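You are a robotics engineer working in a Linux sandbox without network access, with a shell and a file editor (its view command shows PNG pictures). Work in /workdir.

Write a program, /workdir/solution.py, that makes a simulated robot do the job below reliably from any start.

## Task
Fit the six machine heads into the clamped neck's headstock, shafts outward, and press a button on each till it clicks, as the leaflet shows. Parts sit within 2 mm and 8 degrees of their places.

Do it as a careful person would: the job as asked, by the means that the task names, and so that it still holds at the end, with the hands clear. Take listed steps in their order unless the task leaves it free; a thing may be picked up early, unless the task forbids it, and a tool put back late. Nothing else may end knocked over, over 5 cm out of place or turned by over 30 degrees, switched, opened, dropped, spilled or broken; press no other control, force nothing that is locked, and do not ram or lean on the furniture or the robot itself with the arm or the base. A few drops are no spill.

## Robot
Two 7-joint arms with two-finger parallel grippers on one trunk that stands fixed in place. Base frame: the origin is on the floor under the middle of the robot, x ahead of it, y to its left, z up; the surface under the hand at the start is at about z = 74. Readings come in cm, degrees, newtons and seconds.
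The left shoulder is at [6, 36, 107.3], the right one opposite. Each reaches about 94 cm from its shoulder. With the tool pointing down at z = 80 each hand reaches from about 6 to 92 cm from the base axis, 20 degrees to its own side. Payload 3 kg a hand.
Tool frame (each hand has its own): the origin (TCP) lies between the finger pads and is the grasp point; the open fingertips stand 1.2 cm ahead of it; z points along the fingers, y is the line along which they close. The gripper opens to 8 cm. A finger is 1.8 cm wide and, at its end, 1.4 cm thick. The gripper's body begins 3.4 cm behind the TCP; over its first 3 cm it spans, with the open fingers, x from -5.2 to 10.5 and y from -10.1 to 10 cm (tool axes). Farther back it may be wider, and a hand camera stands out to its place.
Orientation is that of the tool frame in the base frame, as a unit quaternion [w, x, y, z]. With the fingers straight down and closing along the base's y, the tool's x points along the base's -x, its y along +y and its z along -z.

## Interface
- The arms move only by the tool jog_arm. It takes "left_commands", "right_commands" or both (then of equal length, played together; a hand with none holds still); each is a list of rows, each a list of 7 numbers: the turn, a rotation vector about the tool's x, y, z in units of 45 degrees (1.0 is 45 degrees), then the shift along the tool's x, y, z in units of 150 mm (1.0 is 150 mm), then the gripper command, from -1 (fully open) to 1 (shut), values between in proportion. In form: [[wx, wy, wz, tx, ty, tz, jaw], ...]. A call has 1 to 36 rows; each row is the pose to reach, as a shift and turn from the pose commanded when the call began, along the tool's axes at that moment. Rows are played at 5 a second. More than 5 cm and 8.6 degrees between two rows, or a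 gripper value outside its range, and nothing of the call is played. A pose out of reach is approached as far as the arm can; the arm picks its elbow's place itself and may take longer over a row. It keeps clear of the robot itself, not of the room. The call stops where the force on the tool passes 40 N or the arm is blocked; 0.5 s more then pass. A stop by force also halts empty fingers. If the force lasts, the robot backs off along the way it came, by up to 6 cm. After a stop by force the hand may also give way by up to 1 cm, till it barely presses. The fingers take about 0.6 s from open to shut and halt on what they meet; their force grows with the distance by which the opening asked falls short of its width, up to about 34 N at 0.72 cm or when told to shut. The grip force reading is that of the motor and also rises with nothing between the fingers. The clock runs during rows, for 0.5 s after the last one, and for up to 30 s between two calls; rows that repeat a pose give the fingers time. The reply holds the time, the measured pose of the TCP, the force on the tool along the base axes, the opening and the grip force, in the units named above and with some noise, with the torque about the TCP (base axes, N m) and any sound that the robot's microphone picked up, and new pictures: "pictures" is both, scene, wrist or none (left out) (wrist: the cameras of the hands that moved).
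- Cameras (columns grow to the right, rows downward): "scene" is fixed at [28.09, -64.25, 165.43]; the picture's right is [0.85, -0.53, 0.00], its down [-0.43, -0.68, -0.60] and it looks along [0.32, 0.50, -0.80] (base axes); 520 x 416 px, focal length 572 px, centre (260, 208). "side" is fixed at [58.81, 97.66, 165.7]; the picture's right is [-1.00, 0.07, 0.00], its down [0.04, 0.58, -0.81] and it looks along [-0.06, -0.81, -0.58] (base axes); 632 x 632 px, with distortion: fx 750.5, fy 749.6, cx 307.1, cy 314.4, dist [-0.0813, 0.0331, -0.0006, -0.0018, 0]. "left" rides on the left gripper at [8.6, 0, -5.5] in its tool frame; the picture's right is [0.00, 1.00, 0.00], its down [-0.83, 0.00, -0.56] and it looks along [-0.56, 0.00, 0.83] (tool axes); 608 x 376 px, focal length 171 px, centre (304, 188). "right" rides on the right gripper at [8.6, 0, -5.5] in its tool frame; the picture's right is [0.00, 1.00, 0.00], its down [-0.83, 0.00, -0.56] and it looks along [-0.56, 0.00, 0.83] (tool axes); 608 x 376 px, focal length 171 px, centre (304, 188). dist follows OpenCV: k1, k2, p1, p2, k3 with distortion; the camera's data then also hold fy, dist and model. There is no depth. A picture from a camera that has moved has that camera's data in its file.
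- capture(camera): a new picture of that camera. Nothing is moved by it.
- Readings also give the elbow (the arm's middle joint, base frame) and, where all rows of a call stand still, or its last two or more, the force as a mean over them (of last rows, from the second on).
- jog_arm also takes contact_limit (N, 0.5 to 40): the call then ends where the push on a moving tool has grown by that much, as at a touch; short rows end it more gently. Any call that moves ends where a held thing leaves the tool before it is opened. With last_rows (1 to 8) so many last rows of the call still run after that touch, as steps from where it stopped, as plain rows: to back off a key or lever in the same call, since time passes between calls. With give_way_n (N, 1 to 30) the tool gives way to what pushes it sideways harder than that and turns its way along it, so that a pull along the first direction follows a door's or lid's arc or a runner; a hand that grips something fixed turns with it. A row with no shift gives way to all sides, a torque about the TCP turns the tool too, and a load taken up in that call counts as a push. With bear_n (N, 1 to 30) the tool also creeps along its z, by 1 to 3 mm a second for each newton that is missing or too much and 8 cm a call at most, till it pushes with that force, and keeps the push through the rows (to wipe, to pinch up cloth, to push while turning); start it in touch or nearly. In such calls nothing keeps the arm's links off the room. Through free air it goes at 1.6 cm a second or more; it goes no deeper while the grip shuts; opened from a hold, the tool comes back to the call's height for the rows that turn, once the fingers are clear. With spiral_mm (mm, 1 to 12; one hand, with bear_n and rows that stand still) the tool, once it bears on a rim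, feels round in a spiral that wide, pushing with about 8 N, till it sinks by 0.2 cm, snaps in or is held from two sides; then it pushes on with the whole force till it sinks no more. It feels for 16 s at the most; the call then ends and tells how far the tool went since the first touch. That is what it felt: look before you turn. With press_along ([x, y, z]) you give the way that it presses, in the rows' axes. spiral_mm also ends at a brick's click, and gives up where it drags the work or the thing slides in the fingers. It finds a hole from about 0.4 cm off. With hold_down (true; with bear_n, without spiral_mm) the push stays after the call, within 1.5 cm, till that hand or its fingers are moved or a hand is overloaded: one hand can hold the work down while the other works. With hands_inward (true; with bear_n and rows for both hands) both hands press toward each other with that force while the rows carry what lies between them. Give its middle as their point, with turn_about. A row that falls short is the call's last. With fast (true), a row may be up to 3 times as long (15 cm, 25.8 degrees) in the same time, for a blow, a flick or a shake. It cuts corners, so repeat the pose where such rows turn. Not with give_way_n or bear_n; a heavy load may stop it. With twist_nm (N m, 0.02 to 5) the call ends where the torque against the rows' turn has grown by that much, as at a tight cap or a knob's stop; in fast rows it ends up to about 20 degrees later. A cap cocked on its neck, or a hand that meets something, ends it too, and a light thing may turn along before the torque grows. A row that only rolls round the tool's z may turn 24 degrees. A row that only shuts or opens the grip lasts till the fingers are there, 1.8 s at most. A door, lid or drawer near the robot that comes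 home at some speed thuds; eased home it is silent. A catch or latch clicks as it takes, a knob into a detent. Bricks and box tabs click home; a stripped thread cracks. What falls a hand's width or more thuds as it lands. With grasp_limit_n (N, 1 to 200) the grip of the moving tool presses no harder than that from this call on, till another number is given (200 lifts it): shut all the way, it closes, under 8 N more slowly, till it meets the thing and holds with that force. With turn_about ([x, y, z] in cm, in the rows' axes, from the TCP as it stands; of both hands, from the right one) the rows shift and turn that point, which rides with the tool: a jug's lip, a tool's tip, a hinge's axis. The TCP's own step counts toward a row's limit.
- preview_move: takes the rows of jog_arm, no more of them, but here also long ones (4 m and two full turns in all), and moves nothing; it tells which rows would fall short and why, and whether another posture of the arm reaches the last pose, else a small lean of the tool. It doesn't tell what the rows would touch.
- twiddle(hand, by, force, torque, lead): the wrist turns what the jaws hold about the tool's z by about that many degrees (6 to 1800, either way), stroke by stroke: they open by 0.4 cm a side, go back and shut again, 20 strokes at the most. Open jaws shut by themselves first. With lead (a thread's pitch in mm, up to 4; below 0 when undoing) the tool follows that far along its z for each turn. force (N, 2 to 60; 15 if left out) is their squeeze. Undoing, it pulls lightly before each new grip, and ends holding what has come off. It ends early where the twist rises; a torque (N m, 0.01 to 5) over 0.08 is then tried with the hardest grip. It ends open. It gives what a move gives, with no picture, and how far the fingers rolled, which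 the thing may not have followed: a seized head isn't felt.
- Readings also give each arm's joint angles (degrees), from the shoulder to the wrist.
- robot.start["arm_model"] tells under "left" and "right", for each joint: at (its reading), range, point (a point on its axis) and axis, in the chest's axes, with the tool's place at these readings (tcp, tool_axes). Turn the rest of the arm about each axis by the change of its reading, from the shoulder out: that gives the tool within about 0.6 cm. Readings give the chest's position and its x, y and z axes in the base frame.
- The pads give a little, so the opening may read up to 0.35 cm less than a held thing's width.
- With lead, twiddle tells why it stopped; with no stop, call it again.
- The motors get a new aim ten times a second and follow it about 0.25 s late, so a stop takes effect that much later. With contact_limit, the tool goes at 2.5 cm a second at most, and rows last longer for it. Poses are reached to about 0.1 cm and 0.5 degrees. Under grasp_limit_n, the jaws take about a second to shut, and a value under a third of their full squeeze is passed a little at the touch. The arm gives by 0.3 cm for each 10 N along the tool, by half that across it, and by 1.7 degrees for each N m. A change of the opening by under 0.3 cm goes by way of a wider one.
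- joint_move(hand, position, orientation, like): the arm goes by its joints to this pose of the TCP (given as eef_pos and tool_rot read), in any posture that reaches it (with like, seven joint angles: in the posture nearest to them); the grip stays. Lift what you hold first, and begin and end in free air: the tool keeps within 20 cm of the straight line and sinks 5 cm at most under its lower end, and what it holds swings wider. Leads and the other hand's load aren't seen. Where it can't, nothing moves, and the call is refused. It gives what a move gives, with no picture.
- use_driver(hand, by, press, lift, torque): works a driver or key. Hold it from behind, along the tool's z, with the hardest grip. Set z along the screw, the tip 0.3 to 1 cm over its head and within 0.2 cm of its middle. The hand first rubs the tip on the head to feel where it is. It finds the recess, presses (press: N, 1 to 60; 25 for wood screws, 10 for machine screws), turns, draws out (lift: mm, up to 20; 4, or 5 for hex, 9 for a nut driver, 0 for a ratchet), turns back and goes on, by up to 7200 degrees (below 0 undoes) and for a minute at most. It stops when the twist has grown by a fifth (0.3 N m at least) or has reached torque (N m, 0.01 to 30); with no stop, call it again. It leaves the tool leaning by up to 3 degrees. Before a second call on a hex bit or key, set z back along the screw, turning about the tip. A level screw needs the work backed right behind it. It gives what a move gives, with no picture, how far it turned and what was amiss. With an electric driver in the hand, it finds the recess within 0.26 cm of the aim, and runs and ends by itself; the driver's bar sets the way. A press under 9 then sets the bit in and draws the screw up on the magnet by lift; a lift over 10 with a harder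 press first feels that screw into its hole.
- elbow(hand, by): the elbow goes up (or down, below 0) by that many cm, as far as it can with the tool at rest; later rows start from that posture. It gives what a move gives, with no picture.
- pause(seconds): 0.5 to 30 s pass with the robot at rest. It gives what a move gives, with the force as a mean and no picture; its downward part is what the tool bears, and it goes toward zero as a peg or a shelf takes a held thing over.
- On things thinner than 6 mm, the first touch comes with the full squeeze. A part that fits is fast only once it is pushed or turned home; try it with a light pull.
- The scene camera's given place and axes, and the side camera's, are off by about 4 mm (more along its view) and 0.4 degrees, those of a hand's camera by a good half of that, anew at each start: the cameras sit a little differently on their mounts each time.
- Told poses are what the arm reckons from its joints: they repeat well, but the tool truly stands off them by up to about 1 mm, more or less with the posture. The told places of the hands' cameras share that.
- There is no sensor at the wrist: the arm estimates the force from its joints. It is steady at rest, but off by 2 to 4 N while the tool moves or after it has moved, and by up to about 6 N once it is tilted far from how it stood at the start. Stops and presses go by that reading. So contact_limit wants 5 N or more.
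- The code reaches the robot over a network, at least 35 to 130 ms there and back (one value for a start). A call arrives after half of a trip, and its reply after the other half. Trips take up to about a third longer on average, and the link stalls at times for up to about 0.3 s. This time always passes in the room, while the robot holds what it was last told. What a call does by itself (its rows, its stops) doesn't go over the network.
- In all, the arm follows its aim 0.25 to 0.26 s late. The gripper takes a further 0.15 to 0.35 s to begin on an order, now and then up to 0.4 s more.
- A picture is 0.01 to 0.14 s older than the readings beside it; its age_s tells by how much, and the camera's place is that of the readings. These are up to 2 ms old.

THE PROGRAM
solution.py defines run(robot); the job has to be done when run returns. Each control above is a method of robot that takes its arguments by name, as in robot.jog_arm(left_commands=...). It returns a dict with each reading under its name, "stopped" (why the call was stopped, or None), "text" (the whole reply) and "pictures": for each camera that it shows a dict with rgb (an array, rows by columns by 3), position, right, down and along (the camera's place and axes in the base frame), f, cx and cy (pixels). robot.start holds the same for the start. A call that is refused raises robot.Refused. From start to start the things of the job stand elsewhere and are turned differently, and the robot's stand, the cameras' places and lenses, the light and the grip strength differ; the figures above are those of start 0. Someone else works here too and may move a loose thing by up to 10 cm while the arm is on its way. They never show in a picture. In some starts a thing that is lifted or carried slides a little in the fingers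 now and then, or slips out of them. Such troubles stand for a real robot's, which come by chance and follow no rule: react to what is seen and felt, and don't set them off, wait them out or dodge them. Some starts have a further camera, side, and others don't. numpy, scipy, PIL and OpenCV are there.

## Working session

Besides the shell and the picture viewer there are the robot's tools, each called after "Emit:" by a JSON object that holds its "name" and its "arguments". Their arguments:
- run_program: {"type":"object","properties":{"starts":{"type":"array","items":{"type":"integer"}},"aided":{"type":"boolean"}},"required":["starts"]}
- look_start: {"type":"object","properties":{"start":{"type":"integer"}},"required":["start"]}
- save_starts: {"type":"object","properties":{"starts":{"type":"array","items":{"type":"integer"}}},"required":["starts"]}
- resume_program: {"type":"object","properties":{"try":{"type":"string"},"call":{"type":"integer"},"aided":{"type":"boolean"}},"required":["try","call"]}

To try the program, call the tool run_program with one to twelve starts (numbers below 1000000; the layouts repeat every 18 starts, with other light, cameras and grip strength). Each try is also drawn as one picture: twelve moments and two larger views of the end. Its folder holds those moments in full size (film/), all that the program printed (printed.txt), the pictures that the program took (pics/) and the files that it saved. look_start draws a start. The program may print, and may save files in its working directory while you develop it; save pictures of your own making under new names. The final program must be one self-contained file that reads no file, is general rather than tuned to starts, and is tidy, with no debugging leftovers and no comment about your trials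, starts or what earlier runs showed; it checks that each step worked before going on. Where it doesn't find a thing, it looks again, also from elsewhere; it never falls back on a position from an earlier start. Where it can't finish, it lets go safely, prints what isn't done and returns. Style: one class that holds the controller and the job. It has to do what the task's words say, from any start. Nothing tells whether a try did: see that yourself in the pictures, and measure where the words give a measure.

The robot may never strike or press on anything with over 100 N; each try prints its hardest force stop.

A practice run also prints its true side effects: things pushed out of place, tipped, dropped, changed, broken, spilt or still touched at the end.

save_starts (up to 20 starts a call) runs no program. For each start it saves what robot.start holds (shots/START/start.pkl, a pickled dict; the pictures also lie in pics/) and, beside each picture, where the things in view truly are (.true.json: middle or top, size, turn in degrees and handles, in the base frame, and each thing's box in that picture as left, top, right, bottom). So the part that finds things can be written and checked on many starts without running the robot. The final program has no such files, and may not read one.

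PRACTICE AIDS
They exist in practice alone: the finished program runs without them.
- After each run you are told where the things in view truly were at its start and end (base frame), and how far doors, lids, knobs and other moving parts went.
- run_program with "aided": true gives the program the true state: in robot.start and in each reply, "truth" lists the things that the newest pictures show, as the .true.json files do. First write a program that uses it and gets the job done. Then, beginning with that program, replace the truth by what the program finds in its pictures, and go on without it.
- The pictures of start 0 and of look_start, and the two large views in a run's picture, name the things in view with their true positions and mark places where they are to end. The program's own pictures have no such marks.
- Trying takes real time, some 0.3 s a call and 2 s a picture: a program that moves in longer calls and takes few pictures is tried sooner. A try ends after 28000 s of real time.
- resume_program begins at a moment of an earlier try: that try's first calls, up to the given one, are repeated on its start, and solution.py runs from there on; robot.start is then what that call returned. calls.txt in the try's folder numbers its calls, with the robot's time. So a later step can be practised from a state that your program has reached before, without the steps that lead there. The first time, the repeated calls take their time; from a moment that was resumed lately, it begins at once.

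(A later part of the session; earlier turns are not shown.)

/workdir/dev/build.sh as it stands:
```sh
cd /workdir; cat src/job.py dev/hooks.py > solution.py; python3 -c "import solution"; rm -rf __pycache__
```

Emit:
{"name": "run_program", "arguments": {"starts": [60,61,62,63,64,65,66,67,68,69,70,71]}}

```text
start 60: the program ran to its end; ended at 628 s after 370 calls; force stops 0; side effects: none; picture: runs/045_start60/film.png
truly, at the start (base frame, cm): machine head middle [48.1, 12.4, 76.6], turned -64.0 degrees; machine head middle [50.4, 7.8, 76.6], turned -64.0 degrees; machine head middle [52.7, 3.1, 76.6], turned -64.0 degrees; machine head middle [54.2, 15.5, 76.6], turned -64.0 degrees; machine head middle [56.5, 10.8, 76.6], turned -64.0 degrees; machine head middle [58.8, 6.1, 76.6], turned -64.0 degrees; tuning button middle [75.2, 13.0, 76.3], turned -121.0 degrees; tuning button middle [72.5, 8.6, 76.3], turned -121.0 degrees; tuning button middle [69.8, 4.1, 76.3], turned -121.0 degrees; tuning button middle [79.6, 10.3, 76.3], turned -121.0 degrees; tuning button middle [76.9, 5.9, 76.3], turned -121.0 degrees; tuning button middle [74.2, 1.4, 76.3], turned -121.0 degrees; leaflet middle [88.9, -26.3, 87.3], turned -85.0 degrees
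truly, at the end (base frame, cm): machine head middle [63.9, -21.0, 79.6], turned -90.0 degrees; machine head middle [63.9, -13.0, 79.6], turned -89.0 degrees; machine head middle [57.5, -17.0, 79.6], turned 89.0 degrees; machine head middle [63.9, -17.0, 79.6], turned -89.0 degrees; machine head middle [57.5, -21.0, 79.6], turned 90.0 degrees; machine head middle [57.5, -13.0, 79.6], turned 90.0 degrees; tuning button middle [66.4, -12.9, 80.9], turned -89.0 degrees; tuning button middle [66.4, -17.0, 80.9], turned 91.0 degrees; tuning button middle [66.4, -21.0, 80.9], turned 90.0 degrees; tuning button middle [55.0, -13.0, 80.9], turned 90.0 degrees; tuning button middle [55.0, -17.0, 80.9], turned 89.0 degrees; tuning button middle [55.0, -21.0, 80.9], turned 90.0 degrees; drilled walnut block middle [53.6, 9.3, 75.6], turned -64.0 degrees; grooved walnut block middle [74.6, 7.3, 74.9], turned -121.0 degrees
All six heads and buttons are fitted.

start 61: the program ran to its end; ended at 539 s after 327 calls; force stops 0; side effects: none; picture: runs/045_start61/film.png
truly, at the start (base frame, cm): machine head middle [46.4, 21.3, 76.6], turned -94.0 degrees; machine head middle [46.0, 16.1, 76.6], turned -94.0 degrees; machine head middle [45.6, 10.9, 76.6], turned -94.0 degrees; machine head middle [53.2, 20.8, 76.6], turned -94.0 degrees; machine head middle [52.8, 15.6, 76.6], turned -94.0 degrees; machine head middle [52.4, 10.4, 76.6], turned -94.0 degrees; tuning button middle [66.3, 13.1, 76.3], turned -74.0 degrees; tuning button middle [67.7, 8.1, 76.3], turned -74.0 degrees; tuning button middle [69.1, 3.1, 76.3], turned -74.0 degrees; tuning button middle [71.3, 14.6, 76.3], turned -74.0 degrees; tuning button middle [72.7, 9.6, 76.3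], turned -74.0 degrees; tuning button middle [74.1, 4.6, 76.3], turned -74.0 degrees; drilled walnut block middle [49.5, 15.8, 75.6], turned -94.0 degrees
truly, at the end (base frame, cm): machine head middle [63.9, -11.0, 79.6], turned -91.0 degrees; machine head middle [63.9, -7.0, 79.6], turned -90.0 degrees; machine head middle [63.9, -3.0, 79.6], turned -90.0 degrees; machine head middle [57.5, -11.0, 79.6], turned 90.0 degrees; machine head middle [57.5, -7.0, 79.6], turned 90.0 degrees; machine head middle [57.5, -3.0, 79.6], turned 90.0 degrees; tuning button middle [66.4, -11.1, 80.9], turned 89.0 degrees; tuning button middle [66.4, -7.0, 80.9], turned 90.0 degrees; tuning button middle [55.0, -11.0, 80.9], turned 90.0 degrees; tuning button middle [66.4, -3.0, 80.9], turned 90.0 degrees; tuning button middle [55.0, -7.0, 80.9], turned 90.0 degrees; tuning button middle [55.0, -3.0, 80.9], turned 90.0 degrees; drilled walnut block middle [49.5, 15.8, 75.6], turned -94.0 degrees; grooved walnut block middle [70.0, 8.8, 74.9], turned -74.0 degrees
All six heads and buttons are fitted.

start 62: the program ran to its end; ended at 535 s after 321 calls; force stops 0; side effects: none; picture: runs/045_start62/film.png
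truly, at the start (base frame, cm): machine head middle [46.3, 20.5, 76.6], turned -84.0 degrees; machine head middle [46.8, 15.3, 76.6], turned -84.0 degrees; machine head middle [47.4, 10.1, 76.6], turned -84.0 degrees; machine head middle [53.0, 21.2, 76.6], turned -84.0 degrees; machine head middle [53.6, 16.1, 76.6], turned -84.0 degrees; machine head middle [54.2, 10.9, 76.6], turned -84.0 degrees; tuning button middle [72.6, 27.3, 76.3], turned -118.0 degrees; tuning button middle [70.2, 22.7, 76.3], turned -118.0 degrees; tuning button middle [67.8, 18.1, 76.3], turned -118.0 degrees; tuning button middle [77.3, 24.9, 76.3], turned -118.0 degrees; tuning button middle [74.8, 20.3, 76.3], turned -118.0 degrees; tuning button middle [72.4, 15.7, 76.3], turned -118.0 degrees; drilled walnut block middle [50.3, 15.7, 75.6], turned -84.0 degrees; grooved walnut block middle [72.5, 21.5, 74.9], turned -118.0 degrees
truly, at the end (base frame, cm): machine head middle [68.9, -6.0, 79.6], turned -90.0 degrees; machine head middle [68.9, -2.0, 79.6], turned -89.0 degrees; machine head middle [68.9, 2.0, 79.6], turned -90.0 degrees; machine head middle [62.5, -6.0, 79.6], turned 91.0 degrees; machine head middle [62.5, -2.0, 79.6], turned 89.0 degrees; machine head middle [62.5, 2.0, 79.6], turned 91.0 degrees; tuning button middle [71.4, 2.0, 80.9], turned 90.0 degrees; tuning button middle [71.4, -2.0, 80.9], turned 91.0 degrees; tuning button middle [71.4, -6.0, 80.9], turned 90.0 degrees; tuning button middle [60.0, 1.9, 80.9], turned 91.0 degrees; tuning button middle [60.0, -2.0, 80.9], turned 89.0 degrees; tuning button middle [60.0, -6.1, 80.9], turned 91.0 degrees; drilled walnut block middle [50.3, 15.7, 75.6], turned -84.0 degrees; grooved walnut block middle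 [72.6, 21.5, 74.9], turned -117.0 degrees
All six heads and buttons are fitted.

start 63: the program ran to its end; ended at 545 s after 320 calls; force stops 0; side effects: none; picture: runs/045_start63/film.png
truly, at the start (base frame, cm): machine head middle [57.5, 18.8, 76.6], turned -119.0 degrees; machine head middle [55.0, 14.3, 76.6], turned -119.0 degrees; machine head middle [52.4, 9.7, 76.6], turned -119.0 degrees; machine head middle [63.5, 15.5, 76.6], turned -119.0 degrees; machine head middle [60.9, 10.9, 76.6], turned -119.0 degrees; machine head middle [58.4, 6.4, 76.6], turned -119.0 degrees; tuning button middle [77.9, 24.6, 76.3], turned -101.0 degrees; tuning button middle [76.9, 19.5, 76.3], turned -101.0 degrees; tuning button middle [75.9, 14.4, 76.3], turned -101.0 degrees; tuning button middle [83.0, 23.6, 76.3], turned -101.0 degrees; tuning button middle [82.0, 18.5, 76.3], turned -101.0 degrees; tuning button middle [81.0, 13.4, 76.3], turned -101.0 degrees; drilled walnut block middle [58.0, 12.6, 75.6], turned -119.0 degrees
truly, at the end (base frame, cm): machine head middle [73.9, 2.0, 79.6], turned -89.0 degrees; machine head middle [73.9, -2.0, 79.6], turned -89.0 degrees; machine head middle [73.9, -6.0, 79.6], turned -90.0 degrees; machine head middle [67.5, 2.0, 79.6], turned 91.0 degrees; machine head middle [67.5, -2.0, 79.6], turned 91.0 degrees; machine head middle [67.5, -6.0, 79.6], turned 89.0 degrees; tuning button middle [76.4, -1.9, 80.9], turned 91.0 degrees; tuning button middle [76.4, -6.0, 80.9], turned 90.0 degrees; tuning button middle [76.4, 2.1, 80.9], turned 91.0 degrees; tuning button middle [65.0, -2.1, 80.9], turned 91.0 degrees; tuning button middle [65.0, -5.9, 80.9], turned 89.0 degrees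; tuning button middle [65.0, 1.9, 80.9], turned 91.0 degrees; drilled walnut block middle [58.0, 12.6, 75.6], turned -119.0 degrees; grooved walnut block middle [79.5, 19.0, 74.9], turned -101.0 degrees
All six heads and buttons are fitted.

start 64: the program ran to its end; ended at 649 s after 380 calls; force stops 0; side effects: none; picture: runs/045_start64/film.png
truly, at the start (base frame, cm): machine head middle [39.2, 19.2, 76.6], turned -63.0 degrees; machine head middle [41.6, 14.5, 76.6], turned -63.0 degrees; machine head middle [43.9, 9.9, 76.6], turned -63.0 degrees; machine head middle [45.3, 22.2, 76.6], turned -63.0 degrees; machine head middle [47.6, 17.6, 76.6], turned -63.0 degrees; machine head middle [50.0, 13.0, 76.6], turned -63.0 degrees; tuning button middle [72.8, 19.3, 76.3], turned -54.0 degrees; tuning button middle [75.9, 15.1, 76.3], turned -54.0 degrees; tuning button middle [78.9, 10.9, 76.3], turned -54.0 degrees; tuning button middle [77.1, 22.4, 76.3], turned -54.0 degrees; tuning button middle [80.1, 18.2, 76.3], turned -54.0 degrees; tuning button middle [83.1, 14.0, 76.3], turned -54.0 degrees; leaflet middle [86.2, -16.5, 87.3], turned -97.0 degrees
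truly, at the end (base frame, cm): machine head middle [63.9, -11.0, 79.6], turned -90.0 degrees; machine head middle [63.9, -3.0, 79.6], turned -91.0 degrees; machine head middle [57.5, -7.0, 79.6], turned 91.0 degrees; machine head middle [63.9, -7.0, 79.6], turned -90.0 degrees; machine head middle [57.5, -11.0, 79.6], turned 91.0 degrees; machine head middle [57.5, -3.0, 79.6], turned 91.0 degrees; tuning button middle [66.4, -11.0, 80.9], turned 90.0 degrees; tuning button middle [66.4, -3.1, 80.9], turned 89.0 degrees; tuning button middle [55.0, -7.1, 80.9], turned 91.0 degrees; tuning button middle [66.4, -7.0, 80.9], turned 90.0 degrees; tuning button middle [55.0, -11.1, 80.9], turned 91.0 degrees; tuning button middle [55.0, -3.1, 80.9], turned 91.0 degrees; drilled walnut block middle [44.7, 16.1, 75.6], turned -63.0 degrees
All six heads and buttons are fitted.

start 65: the program ran to its end; ended at 567 s after 334 calls; force stops 0; side effects: none; picture: runs/045_start65/film.png
truly, at the start (base frame, cm): machine head middle [53.9, 12.7, 76.6], turned -83.0 degrees; machine head middle [54.5, 7.6, 76.6], turned -83.0 degrees; machine head middle [55.1, 2.4, 76.6], turned -83.0 degrees; machine head middle [60.7, 13.5, 76.6], turned -83.0 degrees; machine head middle [61.3, 8.4, 76.6], turned -83.0 degrees; machine head middle [61.9, 3.2, 76.6], turned -83.0 degrees; tuning button middle [75.1, 16.6, 76.3], turned -59.0 degrees; tuning button middle [77.8, 12.1, 76.3], turned -59.0 degrees; tuning button middle [80.5, 7.7, 76.3], turned -59.0 degrees; tuning button middle [79.6, 19.3, 76.3], turned -59.0 degrees; tuning button middle [82.3, 14.8, 76.3], turned -59.0 degrees; tuning button middle [85.0, 10.4, 76.3], turned -59.0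 degrees; drilled walnut block middle [58.0, 8.0, 75.6], turned -83.0 degrees; leaflet middle [91.8, -19.6, 87.3], turned -88.0 degrees
truly, at the end (base frame, cm): machine head middle [68.9, -16.0, 79.6], turned -90.0 degrees; machine head middle [68.9, -12.0, 79.6], turned -90.0 degrees; machine head middle [62.5, -16.0, 79.6], turned 91.0 degrees; machine head middle [68.9, -8.0, 79.6], turned -89.0 degrees; machine head middle [62.5, -12.0, 79.6], turned 90.0 degrees; machine head middle [62.5, -8.0, 79.6], turned 90.0 degrees; tuning button middle [71.4, -16.0, 80.9], turned 90.0 degrees; tuning button middle [71.4, -7.9, 80.9], turned 91.0 degrees; tuning button middle [60.0, -12.0, 80.9], turned 90.0 degrees; tuning button middle [71.4, -12.0, 80.9], turned 90.0 degrees; tuning button middle [60.0, -16.1, 80.9], turned 91.0 degrees; tuning button middle [60.0, -8.0, 80.9], turned 90.0 degrees; drilled walnut block middle [58.0, 8.0, 75.6], turned -83.0 degrees; grooved walnut block middle [80.0, 13.5, 74.9], turned -59.0 degrees
All six heads and buttons are fitted.

start 66: the program ran to its end; ended at 636 s after 364 calls; force stops 1, the hardest at 40 N; side effects: none; picture: runs/045_start66/film.png
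truly, at the start (base frame, cm): machine head middle [47.3, 19.4, 76.6], turned -81.0 degrees; machine head middle [48.2, 14.2, 76.6], turned -81.0 degrees; machine head middle [49.0, 9.1, 76.6], turned -81.0 degrees; machine head middle [54.0, 20.5, 76.6], turned -81.0 degrees; machine head middle [54.9, 15.3, 76.6], turned -81.0 degrees; machine head middle [55.7, 10.2, 76.6], turned -81.0 degrees; tuning button middle [72.5, 8.2, 76.3], turned -73.0 degrees; tuning button middle [74.0, 3.2, 76.3], turned -73.0 degrees; tuning button middle [75.5, -1.8, 76.3], turned -73.0 degrees; tuning button middle [77.4, 9.7, 76.3], turned -73.0 degrees; tuning button middle [79.0, 4.7, 76.3], turned -73.0 degrees; tuning button middle [80.5, -0.2, 76.3], turned -73.0 degrees; drilled walnut block middle [51.6, 14.8, 75.6], turned -81.0 degrees
truly, at the end (base frame, cm): machine head middle [68.9, -11.0, 79.6], turned -91.0 degrees; machine head middle [68.9, -7.0, 79.6], turned -89.0 degrees; machine head middle [62.5, -11.0, 79.6], turned 91.0 degrees; machine head middle [68.9, -3.0, 79.6], turned -91.0 degrees; machine head middle [62.5, -7.0, 79.6], turned 90.0 degrees; machine head middle [62.5, -3.0, 79.6], turned 89.0 degrees; tuning button middle [71.5, -11.0, 80.9], turned 89.0 degrees; tuning button middle [71.4, -6.9, 80.9], turned 91.0 degrees; tuning button middle [60.0, -11.0, 80.9], turned 91.0 degrees; tuning button middle [71.4, -3.1, 80.9], turned 89.0 degrees; tuning button middle [60.0, -7.0, 80.9], turned 90.0 degrees; tuning button middle [60.0, -2.9, 80.9], turned 89.0 degrees; drilled walnut block middle [51.6, 14.8, 75.6], turned -81.0 degrees; grooved walnut block middle [76.5, 4.0, 74.9], turned -73.0 degrees
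All six heads and buttons are fitted.

start 67: the program ran to its end; ended at 563 s after 325 calls; force stops 0; side effects: none; picture: runs/045_start67/film.png
truly, at the start (base frame, cm): machine head middle [44.7, 22.0, 76.6], turned -67.0 degrees; machine head middle [46.8, 17.2, 76.6], turned -67.0 degrees; machine head middle [48.8, 12.4, 76.6], turned -67.0 degrees; machine head middle [51.0, 24.7, 76.6], turned -67.0 degrees; machine head middle [53.0, 19.9, 76.6], turned -67.0 degrees; machine head middle [55.0, 15.1, 76.6], turned -67.0 degrees; tuning button middle [64.0, 20.4, 76.3], turned -73.0 degrees; tuning button middle [65.6, 15.5, 76.3], turned -73.0 degrees; tuning button middle [67.1, 10.5, 76.3], turned -73.0 degrees; tuning button middle [69.0, 21.9, 76.3], turned -73.0 degrees; tuning button middle [70.5, 17.0, 76.3], turned -73.0 degrees; tuning button middle [72.0, 12.0, 76.3], turned -73.0 degrees
truly, at the end (base frame, cm): machine head middle [63.9, -11.0, 79.6], turned -91.0 degrees; machine head middle [63.9, -7.0, 79.6], turned -90.0 degrees; machine head middle [57.5, -11.0, 79.6], turned 90.0 degrees; machine head middle [63.9, -3.0, 79.6], turned -91.0 degrees; machine head middle [57.5, -7.0, 79.6], turned 90.0 degrees; machine head middle [57.5, -3.0, 79.6], turned 90.0 degrees; tuning button middle [66.4, -11.1, 80.9], turned 89.0 degrees; tuning button middle [66.4, -7.0, 80.9], turned 90.0 degrees; tuning button middle [55.0, -11.0, 80.9], turned 90.0 degrees; tuning button middle [66.4, -3.1, 80.9], turned 89.0 degrees; tuning button middle [55.0, -7.0, 80.9], turned 90.0 degrees; tuning button middle [55.0, -3.0, 80.9], turned 90.0 degrees; drilled walnut block middle [50.0, 18.6, 75.6], turned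 -67.0 degrees; grooved walnut block middle [68.0, 16.2, 74.9], turned -73.0 degrees
All six heads and buttons are fitted.

start 68: the program ran to its end; ended at 554 s after 332 calls; force stops 0; side effects: none; picture: runs/045_start68/film.png
truly, at the start (base frame, cm): machine head middle [53.6, 21.3, 76.6], turned -93.0 degrees; machine head middle [53.3, 16.1, 76.6], turned -93.0 degrees; machine head middle [53.0, 10.9, 76.6], turned -93.0 degrees; machine head middle [60.4, 21.0, 76.6], turned -93.0 degrees; machine head middle [60.1, 15.8, 76.6], turned -93.0 degrees; machine head middle [59.8, 10.6, 76.6], turned -93.0 degrees; tuning button middle [69.7, 23.3, 76.3], turned -85.0 degrees; tuning button middle [70.1, 18.1, 76.3], turned -85.0 degrees; tuning button middle [70.5, 12.9, 76.3], turned -85.0 degrees; tuning button middle [74.9, 23.7, 76.3], turned -85.0 degrees; tuning button middle [75.3, 18.5, 76.3], turned -85.0 degrees; tuning button middle [75.7, 13.4, 76.3], turned -85.0 degrees; drilled walnut block middle [56.8, 15.9, 75.6], turned -93.0 degrees
truly, at the end (base frame, cm): machine head middle [68.9, -11.0, 79.6], turned -90.0 degrees; machine head middle [68.9, -7.0, 79.6], turned -90.0 degrees; machine head middle [68.9, -3.0, 79.6], turned -89.0 degrees; machine head middle [62.5, -11.0, 79.6], turned 90.0 degrees; machine head middle [62.5, -7.0, 79.6], turned 90.0 degrees; machine head middle [62.5, -3.0, 79.6], turned 90.0 degrees; tuning button middle [71.4, -11.0, 80.9], turned 90.0 degrees; tuning button middle [71.4, -7.0, 80.9], turned 90.0 degrees; tuning button middle [71.4, -3.0, 80.9], turned 91.0 degrees; tuning button middle [60.0, -11.0, 80.9], turned 90.0 degrees; tuning button middle [60.0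, -7.0, 80.9], turned 90.0 degrees; tuning button middle [60.0, -3.0, 80.9], turned 90.0 degrees; drilled walnut block middle [56.8, 15.9, 75.6], turned -93.0 degrees; grooved walnut block middle [72.6, 18.3, 74.9], turned -86.0 degrees
All six heads and buttons are fitted.

start 69: the program ran to its end; ended at 579 s after 329 calls; force stops 0; side effects: none; picture: runs/045_start69/film.png
truly, at the start (base frame, cm): machine head middle [48.0, 26.5, 76.6], turned -88.0 degrees; machine head middle [48.2, 21.3, 76.6], turned -88.0 degrees; machine head middle [48.3, 16.1, 76.6], turned -88.0 degrees; machine head middle [54.8, 26.7, 76.6], turned -88.0 degrees; machine head middle [55.0, 21.5, 76.6], turned -88.0 degrees; machine head middle [55.1, 16.3, 76.6], turned -88.0 degrees; tuning button middle [67.6, 24.9, 76.3], turned -71.0 degrees; tuning button middle [69.3, 20.0, 76.3], turned -71.0 degrees; tuning button middle [70.9, 15.1, 76.3], turned -71.0 degrees; tuning button middle [72.5, 26.6, 76.3], turned -71.0 degrees; tuning button middle [74.2, 21.7, 76.3], turned -71.0 degrees; tuning button middle [75.8, 16.7, 76.3], turned -71.0 degrees; drilled walnut block middle [51.6, 21.4, 75.6], turned -88.0 degrees
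truly, at the end (base frame, cm): machine head middle [63.9, -6.0, 79.6], turned -90.0 degrees; machine head middle [63.9, -2.0, 79.6], turned -90.0 degrees; machine head middle [63.9, 2.0, 79.6], turned -89.0 degrees; machine head middle [57.5, -6.0, 79.6], turned 90.0 degrees; machine head middle [57.5, -2.0, 79.6], turned 90.0 degrees; machine head middle [57.5, 2.0, 79.6], turned 90.0 degrees; tuning button middle [66.4, -6.0, 80.9], turned 90.0 degrees; tuning button middle [66.4, -2.0, 80.9], turned 90.0 degrees; tuning button middle [55.0, -6.0, 80.9], turned 90.0 degrees; tuning button middle [66.4, 2.1, 80.9], turned 91.0 degrees; tuning button middle [55.0, -2.0, 80.9], turned 90.0 degrees; tuning button middle [55.0, 2.0, 80.9], turned 90.0 degrees; drilled walnut block middle [51.6, 21.4, 75.6], turned -88.0 degrees; grooved walnut block middle [71.8, 20.9, 74.9], turned -71.0 degrees
All six heads and buttons are fitted.

start 70: the program ran to its end; ended at 555 s after 328 calls; force stops 0; side effects: none; picture: runs/045_start70/film.png
truly, at the start (base frame, cm): machine head middle [40.2, 10.3, 76.6], turned -57.0 degrees; machine head middle [43.0, 6.0, 76.6], turned -57.0 degrees; machine head middle [45.9, 1.6, 76.6], turned -57.0 degrees; machine head middle [45.9, 14.0, 76.6], turned -57.0 degrees; machine head middle [48.7, 9.7, 76.6], turned -57.0 degrees; machine head middle [51.6, 5.3, 76.6], turned -57.0 degrees; tuning button middle [63.0, 20.1, 76.3], turned -95.0 degrees; tuning button middle [62.5, 14.9, 76.3], turned -95.0 degrees; tuning button middle [62.1, 9.7, 76.3], turned -95.0 degrees; tuning button middle [68.1, 19.6, 76.3], turned -95.0 degrees; tuning button middle [67.7, 14.4, 76.3], turned -95.0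 degrees; tuning button middle [67.3, 9.3, 76.3], turned -95.0 degrees; drilled walnut block middle [46.0, 7.9, 75.6], turned -57.0 degrees; grooved walnut block middle [65.1, 14.7, 74.9], turned -95.0 degrees
truly, at the end (base frame, cm): machine head middle [63.9, -11.0, 79.6], turned -90.0 degrees; machine head middle [63.9, -3.0, 79.6], turned -89.0 degrees; machine head middle [57.5, -7.0, 79.6], turned 91.0 degrees; machine head middle [63.9, -7.0, 79.6], turned -89.0 degrees; machine head middle [57.5, -11.0, 79.6], turned 90.0 degrees; machine head middle [57.5, -3.0, 79.6], turned 90.0 degrees; tuning button middle [66.4, -11.0, 80.9], turned 90.0 degrees; tuning button middle [66.4, -6.9, 80.9], turned 91.0 degrees; tuning button middle [66.4, -2.9, 80.9], turned 91.0 degrees; tuning button middle [55.0, -11.0, 80.9], turned 90.0 degrees; tuning button middle [55.0, -7.1, 80.9], turned 91.0 degrees; tuning button middle [55.0, -3.0, 80.9], turned 90.0 degrees; drilled walnut block middle [46.0, 7.9, 75.6], turned -57.0 degrees; grooved walnut block middle [65.1, 14.7, 74.9], turned -95.0 degrees
All six heads and buttons are fitted.

start 71: the program ran to its end; ended at 933 s after 555 calls; force stops 0; side effects: none; picture: runs/045_start71/film.png
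truly, at the start (base frame, cm): machine head middle [50.8, 19.5, 76.6], turned -122.0 degrees; machine head middle [48.1, 15.0, 76.6], turned -122.0 degrees; machine head middle [45.4, 10.6, 76.6], turned -122.0 degrees; machine head middle [56.6, 15.9, 76.6], turned -122.0 degrees; machine head middle [53.9, 11.5, 76.6], turned -122.0 degrees; machine head middle [51.2, 7.0, 76.6], turned -122.0 degrees; tuning button middle [65.6, 12.0, 76.3], turned -94.0 degrees; tuning button middle [65.2, 6.8, 76.3], turned -94.0 degrees; tuning button middle [64.9, 1.6, 76.3], turned -94.0 degrees; tuning button middle [70.8, 11.6, 76.3], turned -94.0 degrees; tuning button middle [70.4, 6.4, 76.3], turned -94.0 degrees; tuning button middle [70.1, 1.2, 76.3], turned -94.0 degrees; drilled walnut block middle [51.0, 13.2, 75.6], turned -122.0 degrees; leaflet middle [89.0, -5.9, 87.3], turned -90.0 degrees
truly, at the end (base frame, cm): machine head middle [63.9, -8.0, 79.6], turned -90.0 degrees; machine head middle [63.9, -12.0, 79.6], turned -89.0 degrees; machine head middle [63.9, -16.0, 79.6], turned -91.0 degrees; machine head middle [57.5, -8.0, 79.6], turned 90.0 degrees; machine head middle [57.5, -12.0, 79.6], turned 90.0 degrees; machine head middle [57.5, -16.0, 79.6], turned 90.0 degrees; tuning button middle [66.4, -16.0, 80.9], turned 89.0 degrees; tuning button middle [66.5, -11.9, 80.9], turned 91.0 degrees; tuning button middle [66.4, -8.0, 80.9], turned 90.0 degrees; tuning button middle [85.4, 16.3, 74.4], turned -117.0 degrees; tuning button middle [55.0, -16.0, 80.9], turned 90.0 degrees; tuning button middle [55.0, -12.0, 80.9], turned 90.0 degrees; drilled walnut block middle [51.0, 13.2, 75.6], turned -122.0 degrees; grooved walnut block middle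 [67.9, 6.6, 74.9], turned -94.0 degrees
far hole 2: the button does not sit straight
near hole 1: the part slipped out of the fingers
near hole 1: a button lies where the hand cannot get at it
near hole 1: no fallen button can be had
near hole 3: a button lies where the hand cannot get at it
near hole 3: no fallen button can be had
near hole 3: no fallen button can be had
Not done: the button at near hole 3.
```

View /workdir/runs/045_start71/film.png

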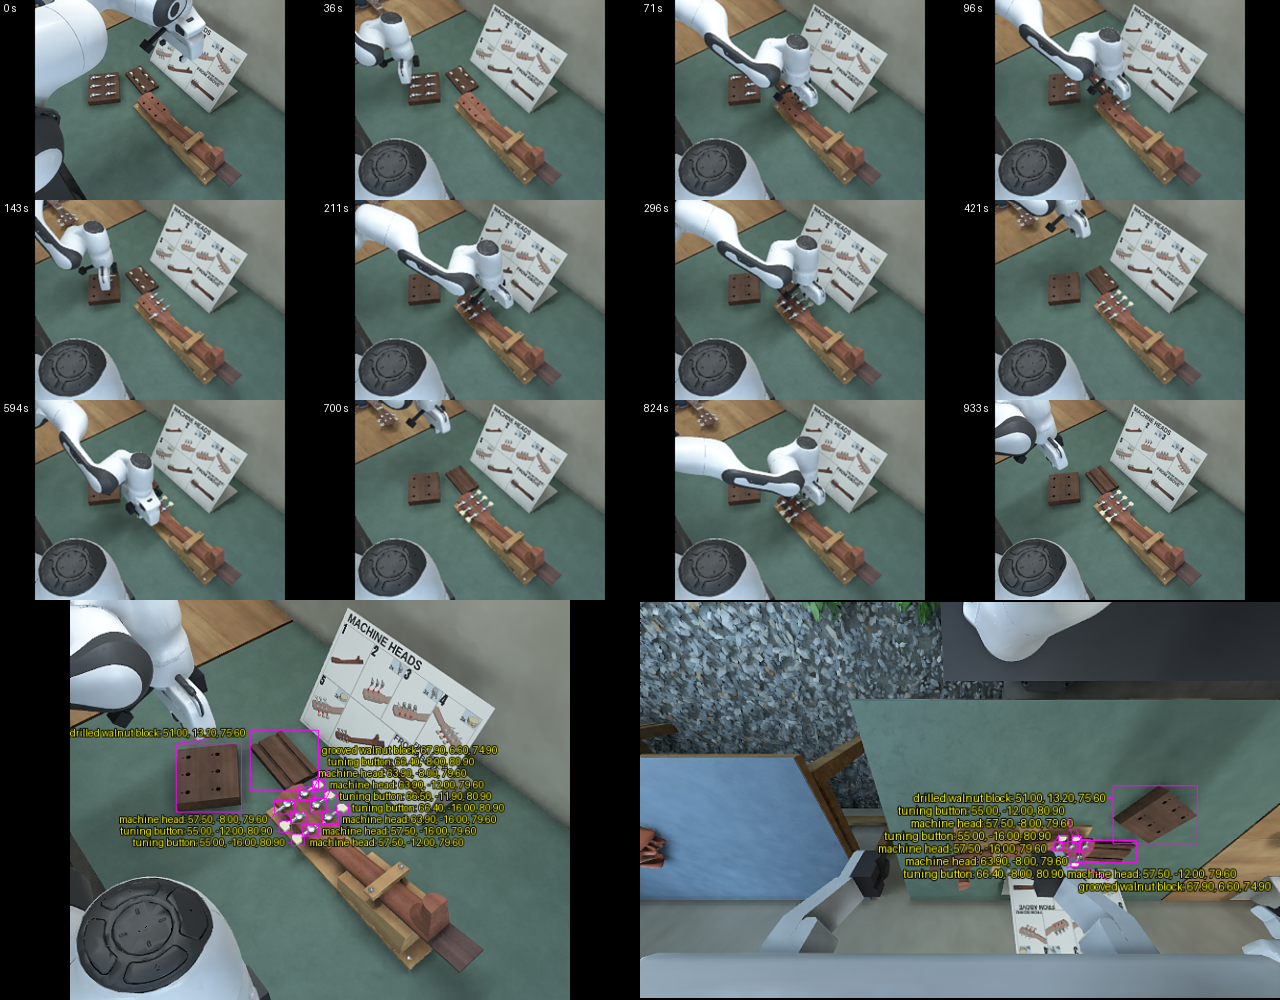

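```bash
cd /workdir; cp solution.py dev/final_v1.py; sed -n 80,200p dev/hooks.py; ls runs/045_start71; head -5 runs/045_start71/calls.txt | cut -c1-400
```

```text
        super().survey(kind, *a); b = self.blocks[kind.name]
        print('SURVEY', kind.name, 'block', b.origin, round(angles(b.frame)[0]), [p.origin[:2].round(1).tolist() for p in self.stock[kind.name]])
    def examine(self, kind, spot):
        print('EXAMINE', kind.name, (spot - self.centre) @ self.neck, 'call', self.calls); self.quiet = True
        try: r = super().examine(kind, spot)
        finally: self.quiet = False
        f = self.best; print('  STRAYFIT', r is not None, f'{f.score:.2f}', (f.origin - self.centre) @ self.neck, angles(f.frame).round(), self.versus(kind.solids, f)); return r
    def seize(self, b):
        super().seize(b); print('  SEIZED', angles(self.frame).round(), self.reply['left_opening'])
    def attempt(self, step, seat, *a, **k):
        self.seat = seat; print('STEP', step.__name__, seat.name, 'call', self.calls); return super().attempt(step, seat, *a, **k)
def run(robot):
    job = Dev(robot)
    try: job.run()
    except Exception: print('CRASH', _tb.format_exc())
    print('END', [(int(s.head), int(s.button)) for s in job.seats], 't', job.reply['t'], 'cpu', round(_time.process_time()))
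    print('\n' * 3000)
calls.txt
film
film.png
pics
printed.txt
solution.py
1 3.2 s jog_arm
2 5.3 s jog_arm
3 5.4 s capture
4 8.0 s jog_arm
5 8.0 s capture
```

```bash
cd /workdir; sh dev/build.sh
```

```text
(no output)
```

Emit:
{"name": "run_program", "arguments": {"starts": [71,66], "aided": true}}

```text
start 71: the program ran to its end; ended at 549 s after 326 calls; force stops 1, the hardest at 40 N; side effects: none; picture: runs/046_start71/film.png
truly, at the start (base frame, cm): machine head middle [50.8, 19.5, 76.6], turned -122.0 degrees; machine head middle [48.1, 15.0, 76.6], turned -122.0 degrees; machine head middle [45.4, 10.6, 76.6], turned -122.0 degrees; machine head middle [56.6, 15.9, 76.6], turned -122.0 degrees; machine head middle [53.9, 11.5, 76.6], turned -122.0 degrees; machine head middle [51.2, 7.0, 76.6], turned -122.0 degrees; tuning button middle [65.6, 12.0, 76.3], turned -94.0 degrees; tuning button middle [65.2, 6.8, 76.3], turned -94.0 degrees; tuning button middle [64.9, 1.6, 76.3], turned -94.0 degrees; tuning button middle [70.8, 11.6, 76.3], turned -94.0 degrees; tuning button middle [70.4, 6.4, 76.3], turned -94.0 degrees; tuning button middle [70.1, 1.2, 76.3], turned -94.0 degrees; drilled walnut block middle [51.0, 13.2, 75.6], turned -122.0 degrees; leaflet middle [89.0, -5.9, 87.3], turned -90.0 degrees
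truly, at the end (base frame, cm): machine head middle [63.9, -8.0, 79.6], turned -89.0 degrees; machine head middle [63.9, -12.0, 79.6], turned -90.0 degrees; machine head middle [63.9, -16.0, 79.6], turned -90.0 degrees; machine head middle [57.5, -8.0, 79.6], turned 89.0 degrees; machine head middle [57.5, -12.0, 79.6], turned 90.0 degrees; machine head middle [57.5, -16.0, 79.6], turned 91.0 degrees; tuning button middle [66.4, -16.0, 80.9], turned 90.0 degrees; tuning button middle [66.4, -12.0, 80.9], turned 90.0 degrees; tuning button middle [66.4, -7.9, 80.9], turned 91.0 degrees; tuning button middle [55.0, -16.0, 80.9], turned 91.0 degrees; tuning button middle [55.0, -12.0, 80.9], turned 90.0 degrees; tuning button middle [55.0, -7.9, 80.9], turned 89.0 degrees; drilled walnut block middle [51.0, 13.2, 75.6], turned -122.0 degrees; grooved walnut block middle [67.9, 6.6, 74.9], turned -94.0 degrees

start 66: the program ran to its end; ended at 576 s after 318 calls; force stops 0; side effects: none; picture: runs/046_start66/film.png
truly, at the start (base frame, cm): machine head middle [47.3, 19.4, 76.6], turned -81.0 degrees; machine head middle [48.2, 14.2, 76.6], turned -81.0 degrees; machine head middle [49.0, 9.1, 76.6], turned -81.0 degrees; machine head middle [54.0, 20.5, 76.6], turned -81.0 degrees; machine head middle [54.9, 15.3, 76.6], turned -81.0 degrees; machine head middle [55.7, 10.2, 76.6], turned -81.0 degrees; tuning button middle [72.5, 8.2, 76.3], turned -73.0 degrees; tuning button middle [74.0, 3.2, 76.3], turned -73.0 degrees; tuning button middle [75.5, -1.8, 76.3], turned -73.0 degrees; tuning button middle [77.4, 9.7, 76.3], turned -73.0 degrees; tuning button middle [79.0, 4.7, 76.3], turned -73.0 degrees; tuning button middle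 [80.5, -0.2, 76.3], turned -73.0 degrees; drilled walnut block middle [51.6, 14.8, 75.6], turned -81.0 degrees
truly, at the end (base frame, cm): machine head middle [68.9, -11.0, 79.6], turned -90.0 degrees; machine head middle [68.9, -7.0, 79.6], turned -89.0 degrees; machine head middle [62.5, -11.0, 79.6], turned 89.0 degrees; machine head middle [68.9, -3.0, 79.6], turned -91.0 degrees; machine head middle [62.5, -7.0, 79.6], turned 91.0 degrees; machine head middle [62.5, -3.0, 79.6], turned 89.0 degrees; tuning button middle [71.4, -11.0, 80.9], turned 90.0 degrees; tuning button middle [71.4, -7.0, 80.9], turned 91.0 degrees; tuning button middle [60.0, -11.0, 80.9], turned 89.0 degrees; tuning button middle [71.4, -3.1, 80.9], turned 89.0 degrees; tuning button middle [60.0, -7.0, 80.9], turned 91.0 degrees; tuning button middle [60.0, -2.9, 80.9], turned 89.0 degrees; drilled walnut block middle [51.6, 14.8, 75.6], turned -81.0 degrees; grooved walnut block middle [76.3, 4.0, 74.9], turned -73.0 degrees
```

```bash
cd /workdir; ls runs/045_start71/pics | head -8; ls runs/045_start71/pics | wc -l; cat runs/045_start71/pics/$(ls runs/045_start71/pics | grep json | sed -n 10p); echo; grep -v 'jog_arm$\|capture$' runs/045_start71/calls.txt | head; grep -v 'jog_arm$\|capture$' runs/045_start66/calls.txt | head; ls runs/045_start71/film; grep -n -B6 -A6 'force on\|40 N\|contact force' runs/046_start71/printed.txt | cut -c1-260 | head -60
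```

```text
000_left.json
000_left.png
000_right.json
000_right.png
000_scene.json
000_scene.png
000_side.json
000_side.png
390
{"position": [65.16, -12.09, 90.62], "right": [-0.0002, -1.0, 0.0021], "down": [-0.8269, 0.0013, 0.5623], "along": [-0.5623, -0.0016, -0.8269], "f": 170.8, "cx": 304.0, "cy": 188.0, "age_s": 0.118}
00_0s.png
01_36s.png
02_71s.png
03_96s.png
04_143s.png
05_211s.png
06_296s.png
07_421s.png
08_594s.png
09_700s.png
10_824s.png
11_933s.png
824-  j305 t508 travel<push_button n5 [52.   -7.99 81.7 ] [-180.2   -0.    -0.3] F [ 1.5 -0.7  1.5] op 0.0 22.1  
825-      true travel [(array([3.41, 0.12, 0.7 ]), 92.0, 90, [80.5, 81.4])]
826-      miss [ 0.02 -0.02  0.05]
827-  j306 t509 settle<push_button n2 [52.26 -7.94 81.6 ] [-179.8   -0.3    0.1] F [0.8 0.2 2. ] op 0.0 22.1  
828-      true settle [(array([3.41, 0.12, 0.7 ]), 92.0, 90, [80.5, 81.4])]
829-      miss [-0.02  0.03 -0.05]
830:  j307 t512 push_button<fit_button n12 [52.95 -7.92 81.6 ] [-180.5    0.2   -0. ] F [ 0.8 -0.1  0.3] op 1.39 0.4 stopped in row 10 (left hand): the force on the tool passed its limit at 40 N (the readings are from after the stop); the commanded pose is now
831-      true push_button [(array([ 3.41, -0.08,  0.7 ]), 89.0, 90, [80.5, 81.4])]
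832-      miss [-0.15 -0.1  -0.05]
833:  j308 t513 push_button<fit_button n4 [51.99 -7.98 81.66] [-179.8    0.3    0. ] F [0.7 0.3 0.3] op 0.0 0.1  ['stops so far: 1, the hardest at 40 N']
834-      true push_button [(array([ 3.41, -0.08,  0.7 ]), 89.0, 90, [80.5, 81.4])]
835-      miss [ 0.01 -0.01  0.01]
836:  j309 t515 travel<inspect_button n7 [51.97 -8.07 82.88] [-180.3   -0.3    0.1] F [ 1.3 -0.8  1.1] op 0.0 0.0  ['stops so far: 1, the hardest at 40 N']
837-      miss [-0.01 -0.1   0.03]
838-  LOOK v068_inspect_button call 310
839-  FIT inspect_button<inspect_button 0.72 [ 0.02 -0.02  0.    0.    0.   -1.44] | est-true [ 0.01 -0.06 -0.03] yaw -1 tilt 90 span 4.0
840-  SHAFT near hole 3 [0.77] [-0.04  0.25] [(array([ 3.41, -0.08,  0.7 ]), 89.0, 90, [80.5, 81.4])]
841-STEP fit_button far hole 1 call 310
842:  j311 t521 travel<inspect_button n25 [ 57.85 -15.03  88.21] [-21.7  -7.9   0. ] F [ 1.  -0.3 -0.5] op 0.0 0.0  ['stops so far: 1, the hardest at 40 N']
843:  j312 t524 travel<inspect_button n10 [ 69.32 -15.97  82.99] [-0.2 -9.3  0.1] F [ 0.1 -1.   1. ] op 0.0 0.1  ['stops so far: 1, the hardest at 40 N']
844-      miss [-0.02  0.04  0.  ]
845-  LOOK v069_inspect_button call 313
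846-  FIT inspect_button<inspect_button 0.75 [0.04 0.03 0.   0.   0.   0.06] | est-true [ 0.02  0.03 -0.03] yaw -0 tilt 90 span 4.0
847-  SHAFT far hole 1 [0.73] [0.   1.44] [(array([3.41, 0.01, 0.7 ]), 90.0, 90, [80.5, 81.4])]
848-STEP fit_button far hole 2 call 313
849:  j314 t526 travel<inspect_button n6 [ 69.43 -12.05  82.82] [-0.3  0.3 -0. ] F [ 0.6 -0.3 -0.1] op 0.0 0.0  ['stops so far: 1, the hardest at 40 N']
850-      miss [ 0.   -0.04 -0.03]
851-  LOOK v070_inspect_button call 315
852-  FIT inspect_button<inspect_button 0.73 [ 0.    0.01  0.    0.    0.   -0.  ] | est-true [-0.01  0.01 -0.03] yaw -0 tilt 90 span 4.0
853-  SHAFT far hole 2 [0.74] [ 0.02 -0.1 ] [(array([3.4 , 0.01, 0.7 ]), 90.0, 90, [80.5, 81.4])]
854-STEP fit_button far hole 3 call 315
855:  j316 t528 travel<inspect_button n8 [69.46 -7.91 82.87] [ 0.  -0.2 -0.3] F [ 0.9 -0.7  1.5] op 0.0 0.1  ['stops so far: 1, the hardest at 40 N']
856-      miss [0.02 0.1  0.02]
857-  LOOK v071_inspect_button call 317
858-  FIT inspect_button<inspect_button 0.73 [0.01 0.02 0.   0.   0.   0.27] | est-true [ 0.01  0.02 -0.03] yaw -1 tilt 90 span 4.0
859-  SHAFT far hole 3 [0.74] [0.07 0.9 ] [(array([3.39, 0.11, 0.7 ]), 91.0, 90, [80.5, 81.4])]
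860-STEP fit_button near hole 1 call 317
861:  j318 t534 travel<inspect_button n27 [ 52.84 -15.12  88.17] [-158.6    0.1   -0.3] F [ 0.6 -1.7  1. ] op 0.0 0.0  ['stops so far: 1, the hardest at 40 N']
862:  j319 t537 travel<inspect_button n8 [ 51.89 -16.04  82.81] [-179.8   -0.2   -0. ] F [ 1.2 -0.1  0.5] op 0.0 0.0  ['stops so far: 1, the hardest at 40 N']
863-      miss [-0.07 -0.07 -0.04]
864-  LOOK v072_inspect_button call 320
865-  FIT inspect_button<inspect_button 0.71 [ 0.01 -0.01  0.    0.    0.    0.17] | est-true [ 0.01 -0.02 -0.03] yaw -1 tilt 90 span 4.0
866-  SHAFT near hole 1 [0.78] [ 0.04 -0.12] [(array([3.39, 0.02, 0.7 ]), 91.0, 90, [80.5, 81.4])]
867-STEP fit_button near hole 2 call 320
868:  j321 t539 travel<inspect_button n8 [ 51.98 -11.88  82.93] [-180.3    0.     0. ] F [ 1.  -1.4  0.3] op 0.0 0.2  ['stops so far: 1, the hardest at 40 N']
869-      miss [0.01 0.09 0.08]
870-  LOOK v073_inspect_button call 322
871-  FIT inspect_button<inspect_button 0.71 [ 0.01  0.03  0.    0.    0.   -0.11] | est-true [ 0.    0.01 -0.03] yaw -0 tilt 90 span 4.0
872-  SHAFT near hole 2 [0.76] [-0.01  0.2 ] [(array([3.4 , 0.02, 0.7 ]), 90.0, 90, [80.5, 81.4])]
873-STEP fit_button near hole 3 call 322
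874:  j323 t541 travel<inspect_button n6 [52.   -8.   82.81] [-180.3    0.     0. ] F [ 2.3 -1.4  0.5] op 0.0 0.0  ['stops so far: 1, the hardest at 40 N']
875-      miss [ 0.02 -0.03 -0.04]
876-  LOOK v074_inspect_button call 324
877-  FIT inspect_button<inspect_button 0.73 [ 0.06 -0.04  0.    0.    0.   -1.03] | est-true [ 0.04 -0.07 -0.03] yaw -0 tilt 90 span 4.0
878-  SHAFT near hole 3 [0.78] [-0.04  0.07] [(array([ 3.41, -0.08,  0.7 ]), 89.0, 90, [80.5, 81.4])]
879:  j325 t547 travel<withdraw n25 [ 46.37   1.72 103.13] [-21.6  -0.4  -0. ] F [ 1.2 -0.8  1. ] op 0.0 0.2  ['stops so far: 1, the hardest at 40 N']
880:  j326 t549 travel<withdraw n6 [ 45.77   3.06 105.17] [-0.2  0.3  0.3] F [ 1.4 -0.8  1.5] op 0.0 0.0  ['stops so far: 1, the hardest at 40 N']
881-      miss [ 0.03  0.02 -0.03]
882-All six heads and buttons are fitted.
883-END [(1, 1), (1, 1), (1, 1), (1, 1), (1, 1), (1, 1)] t 548.9 cpu 24
```

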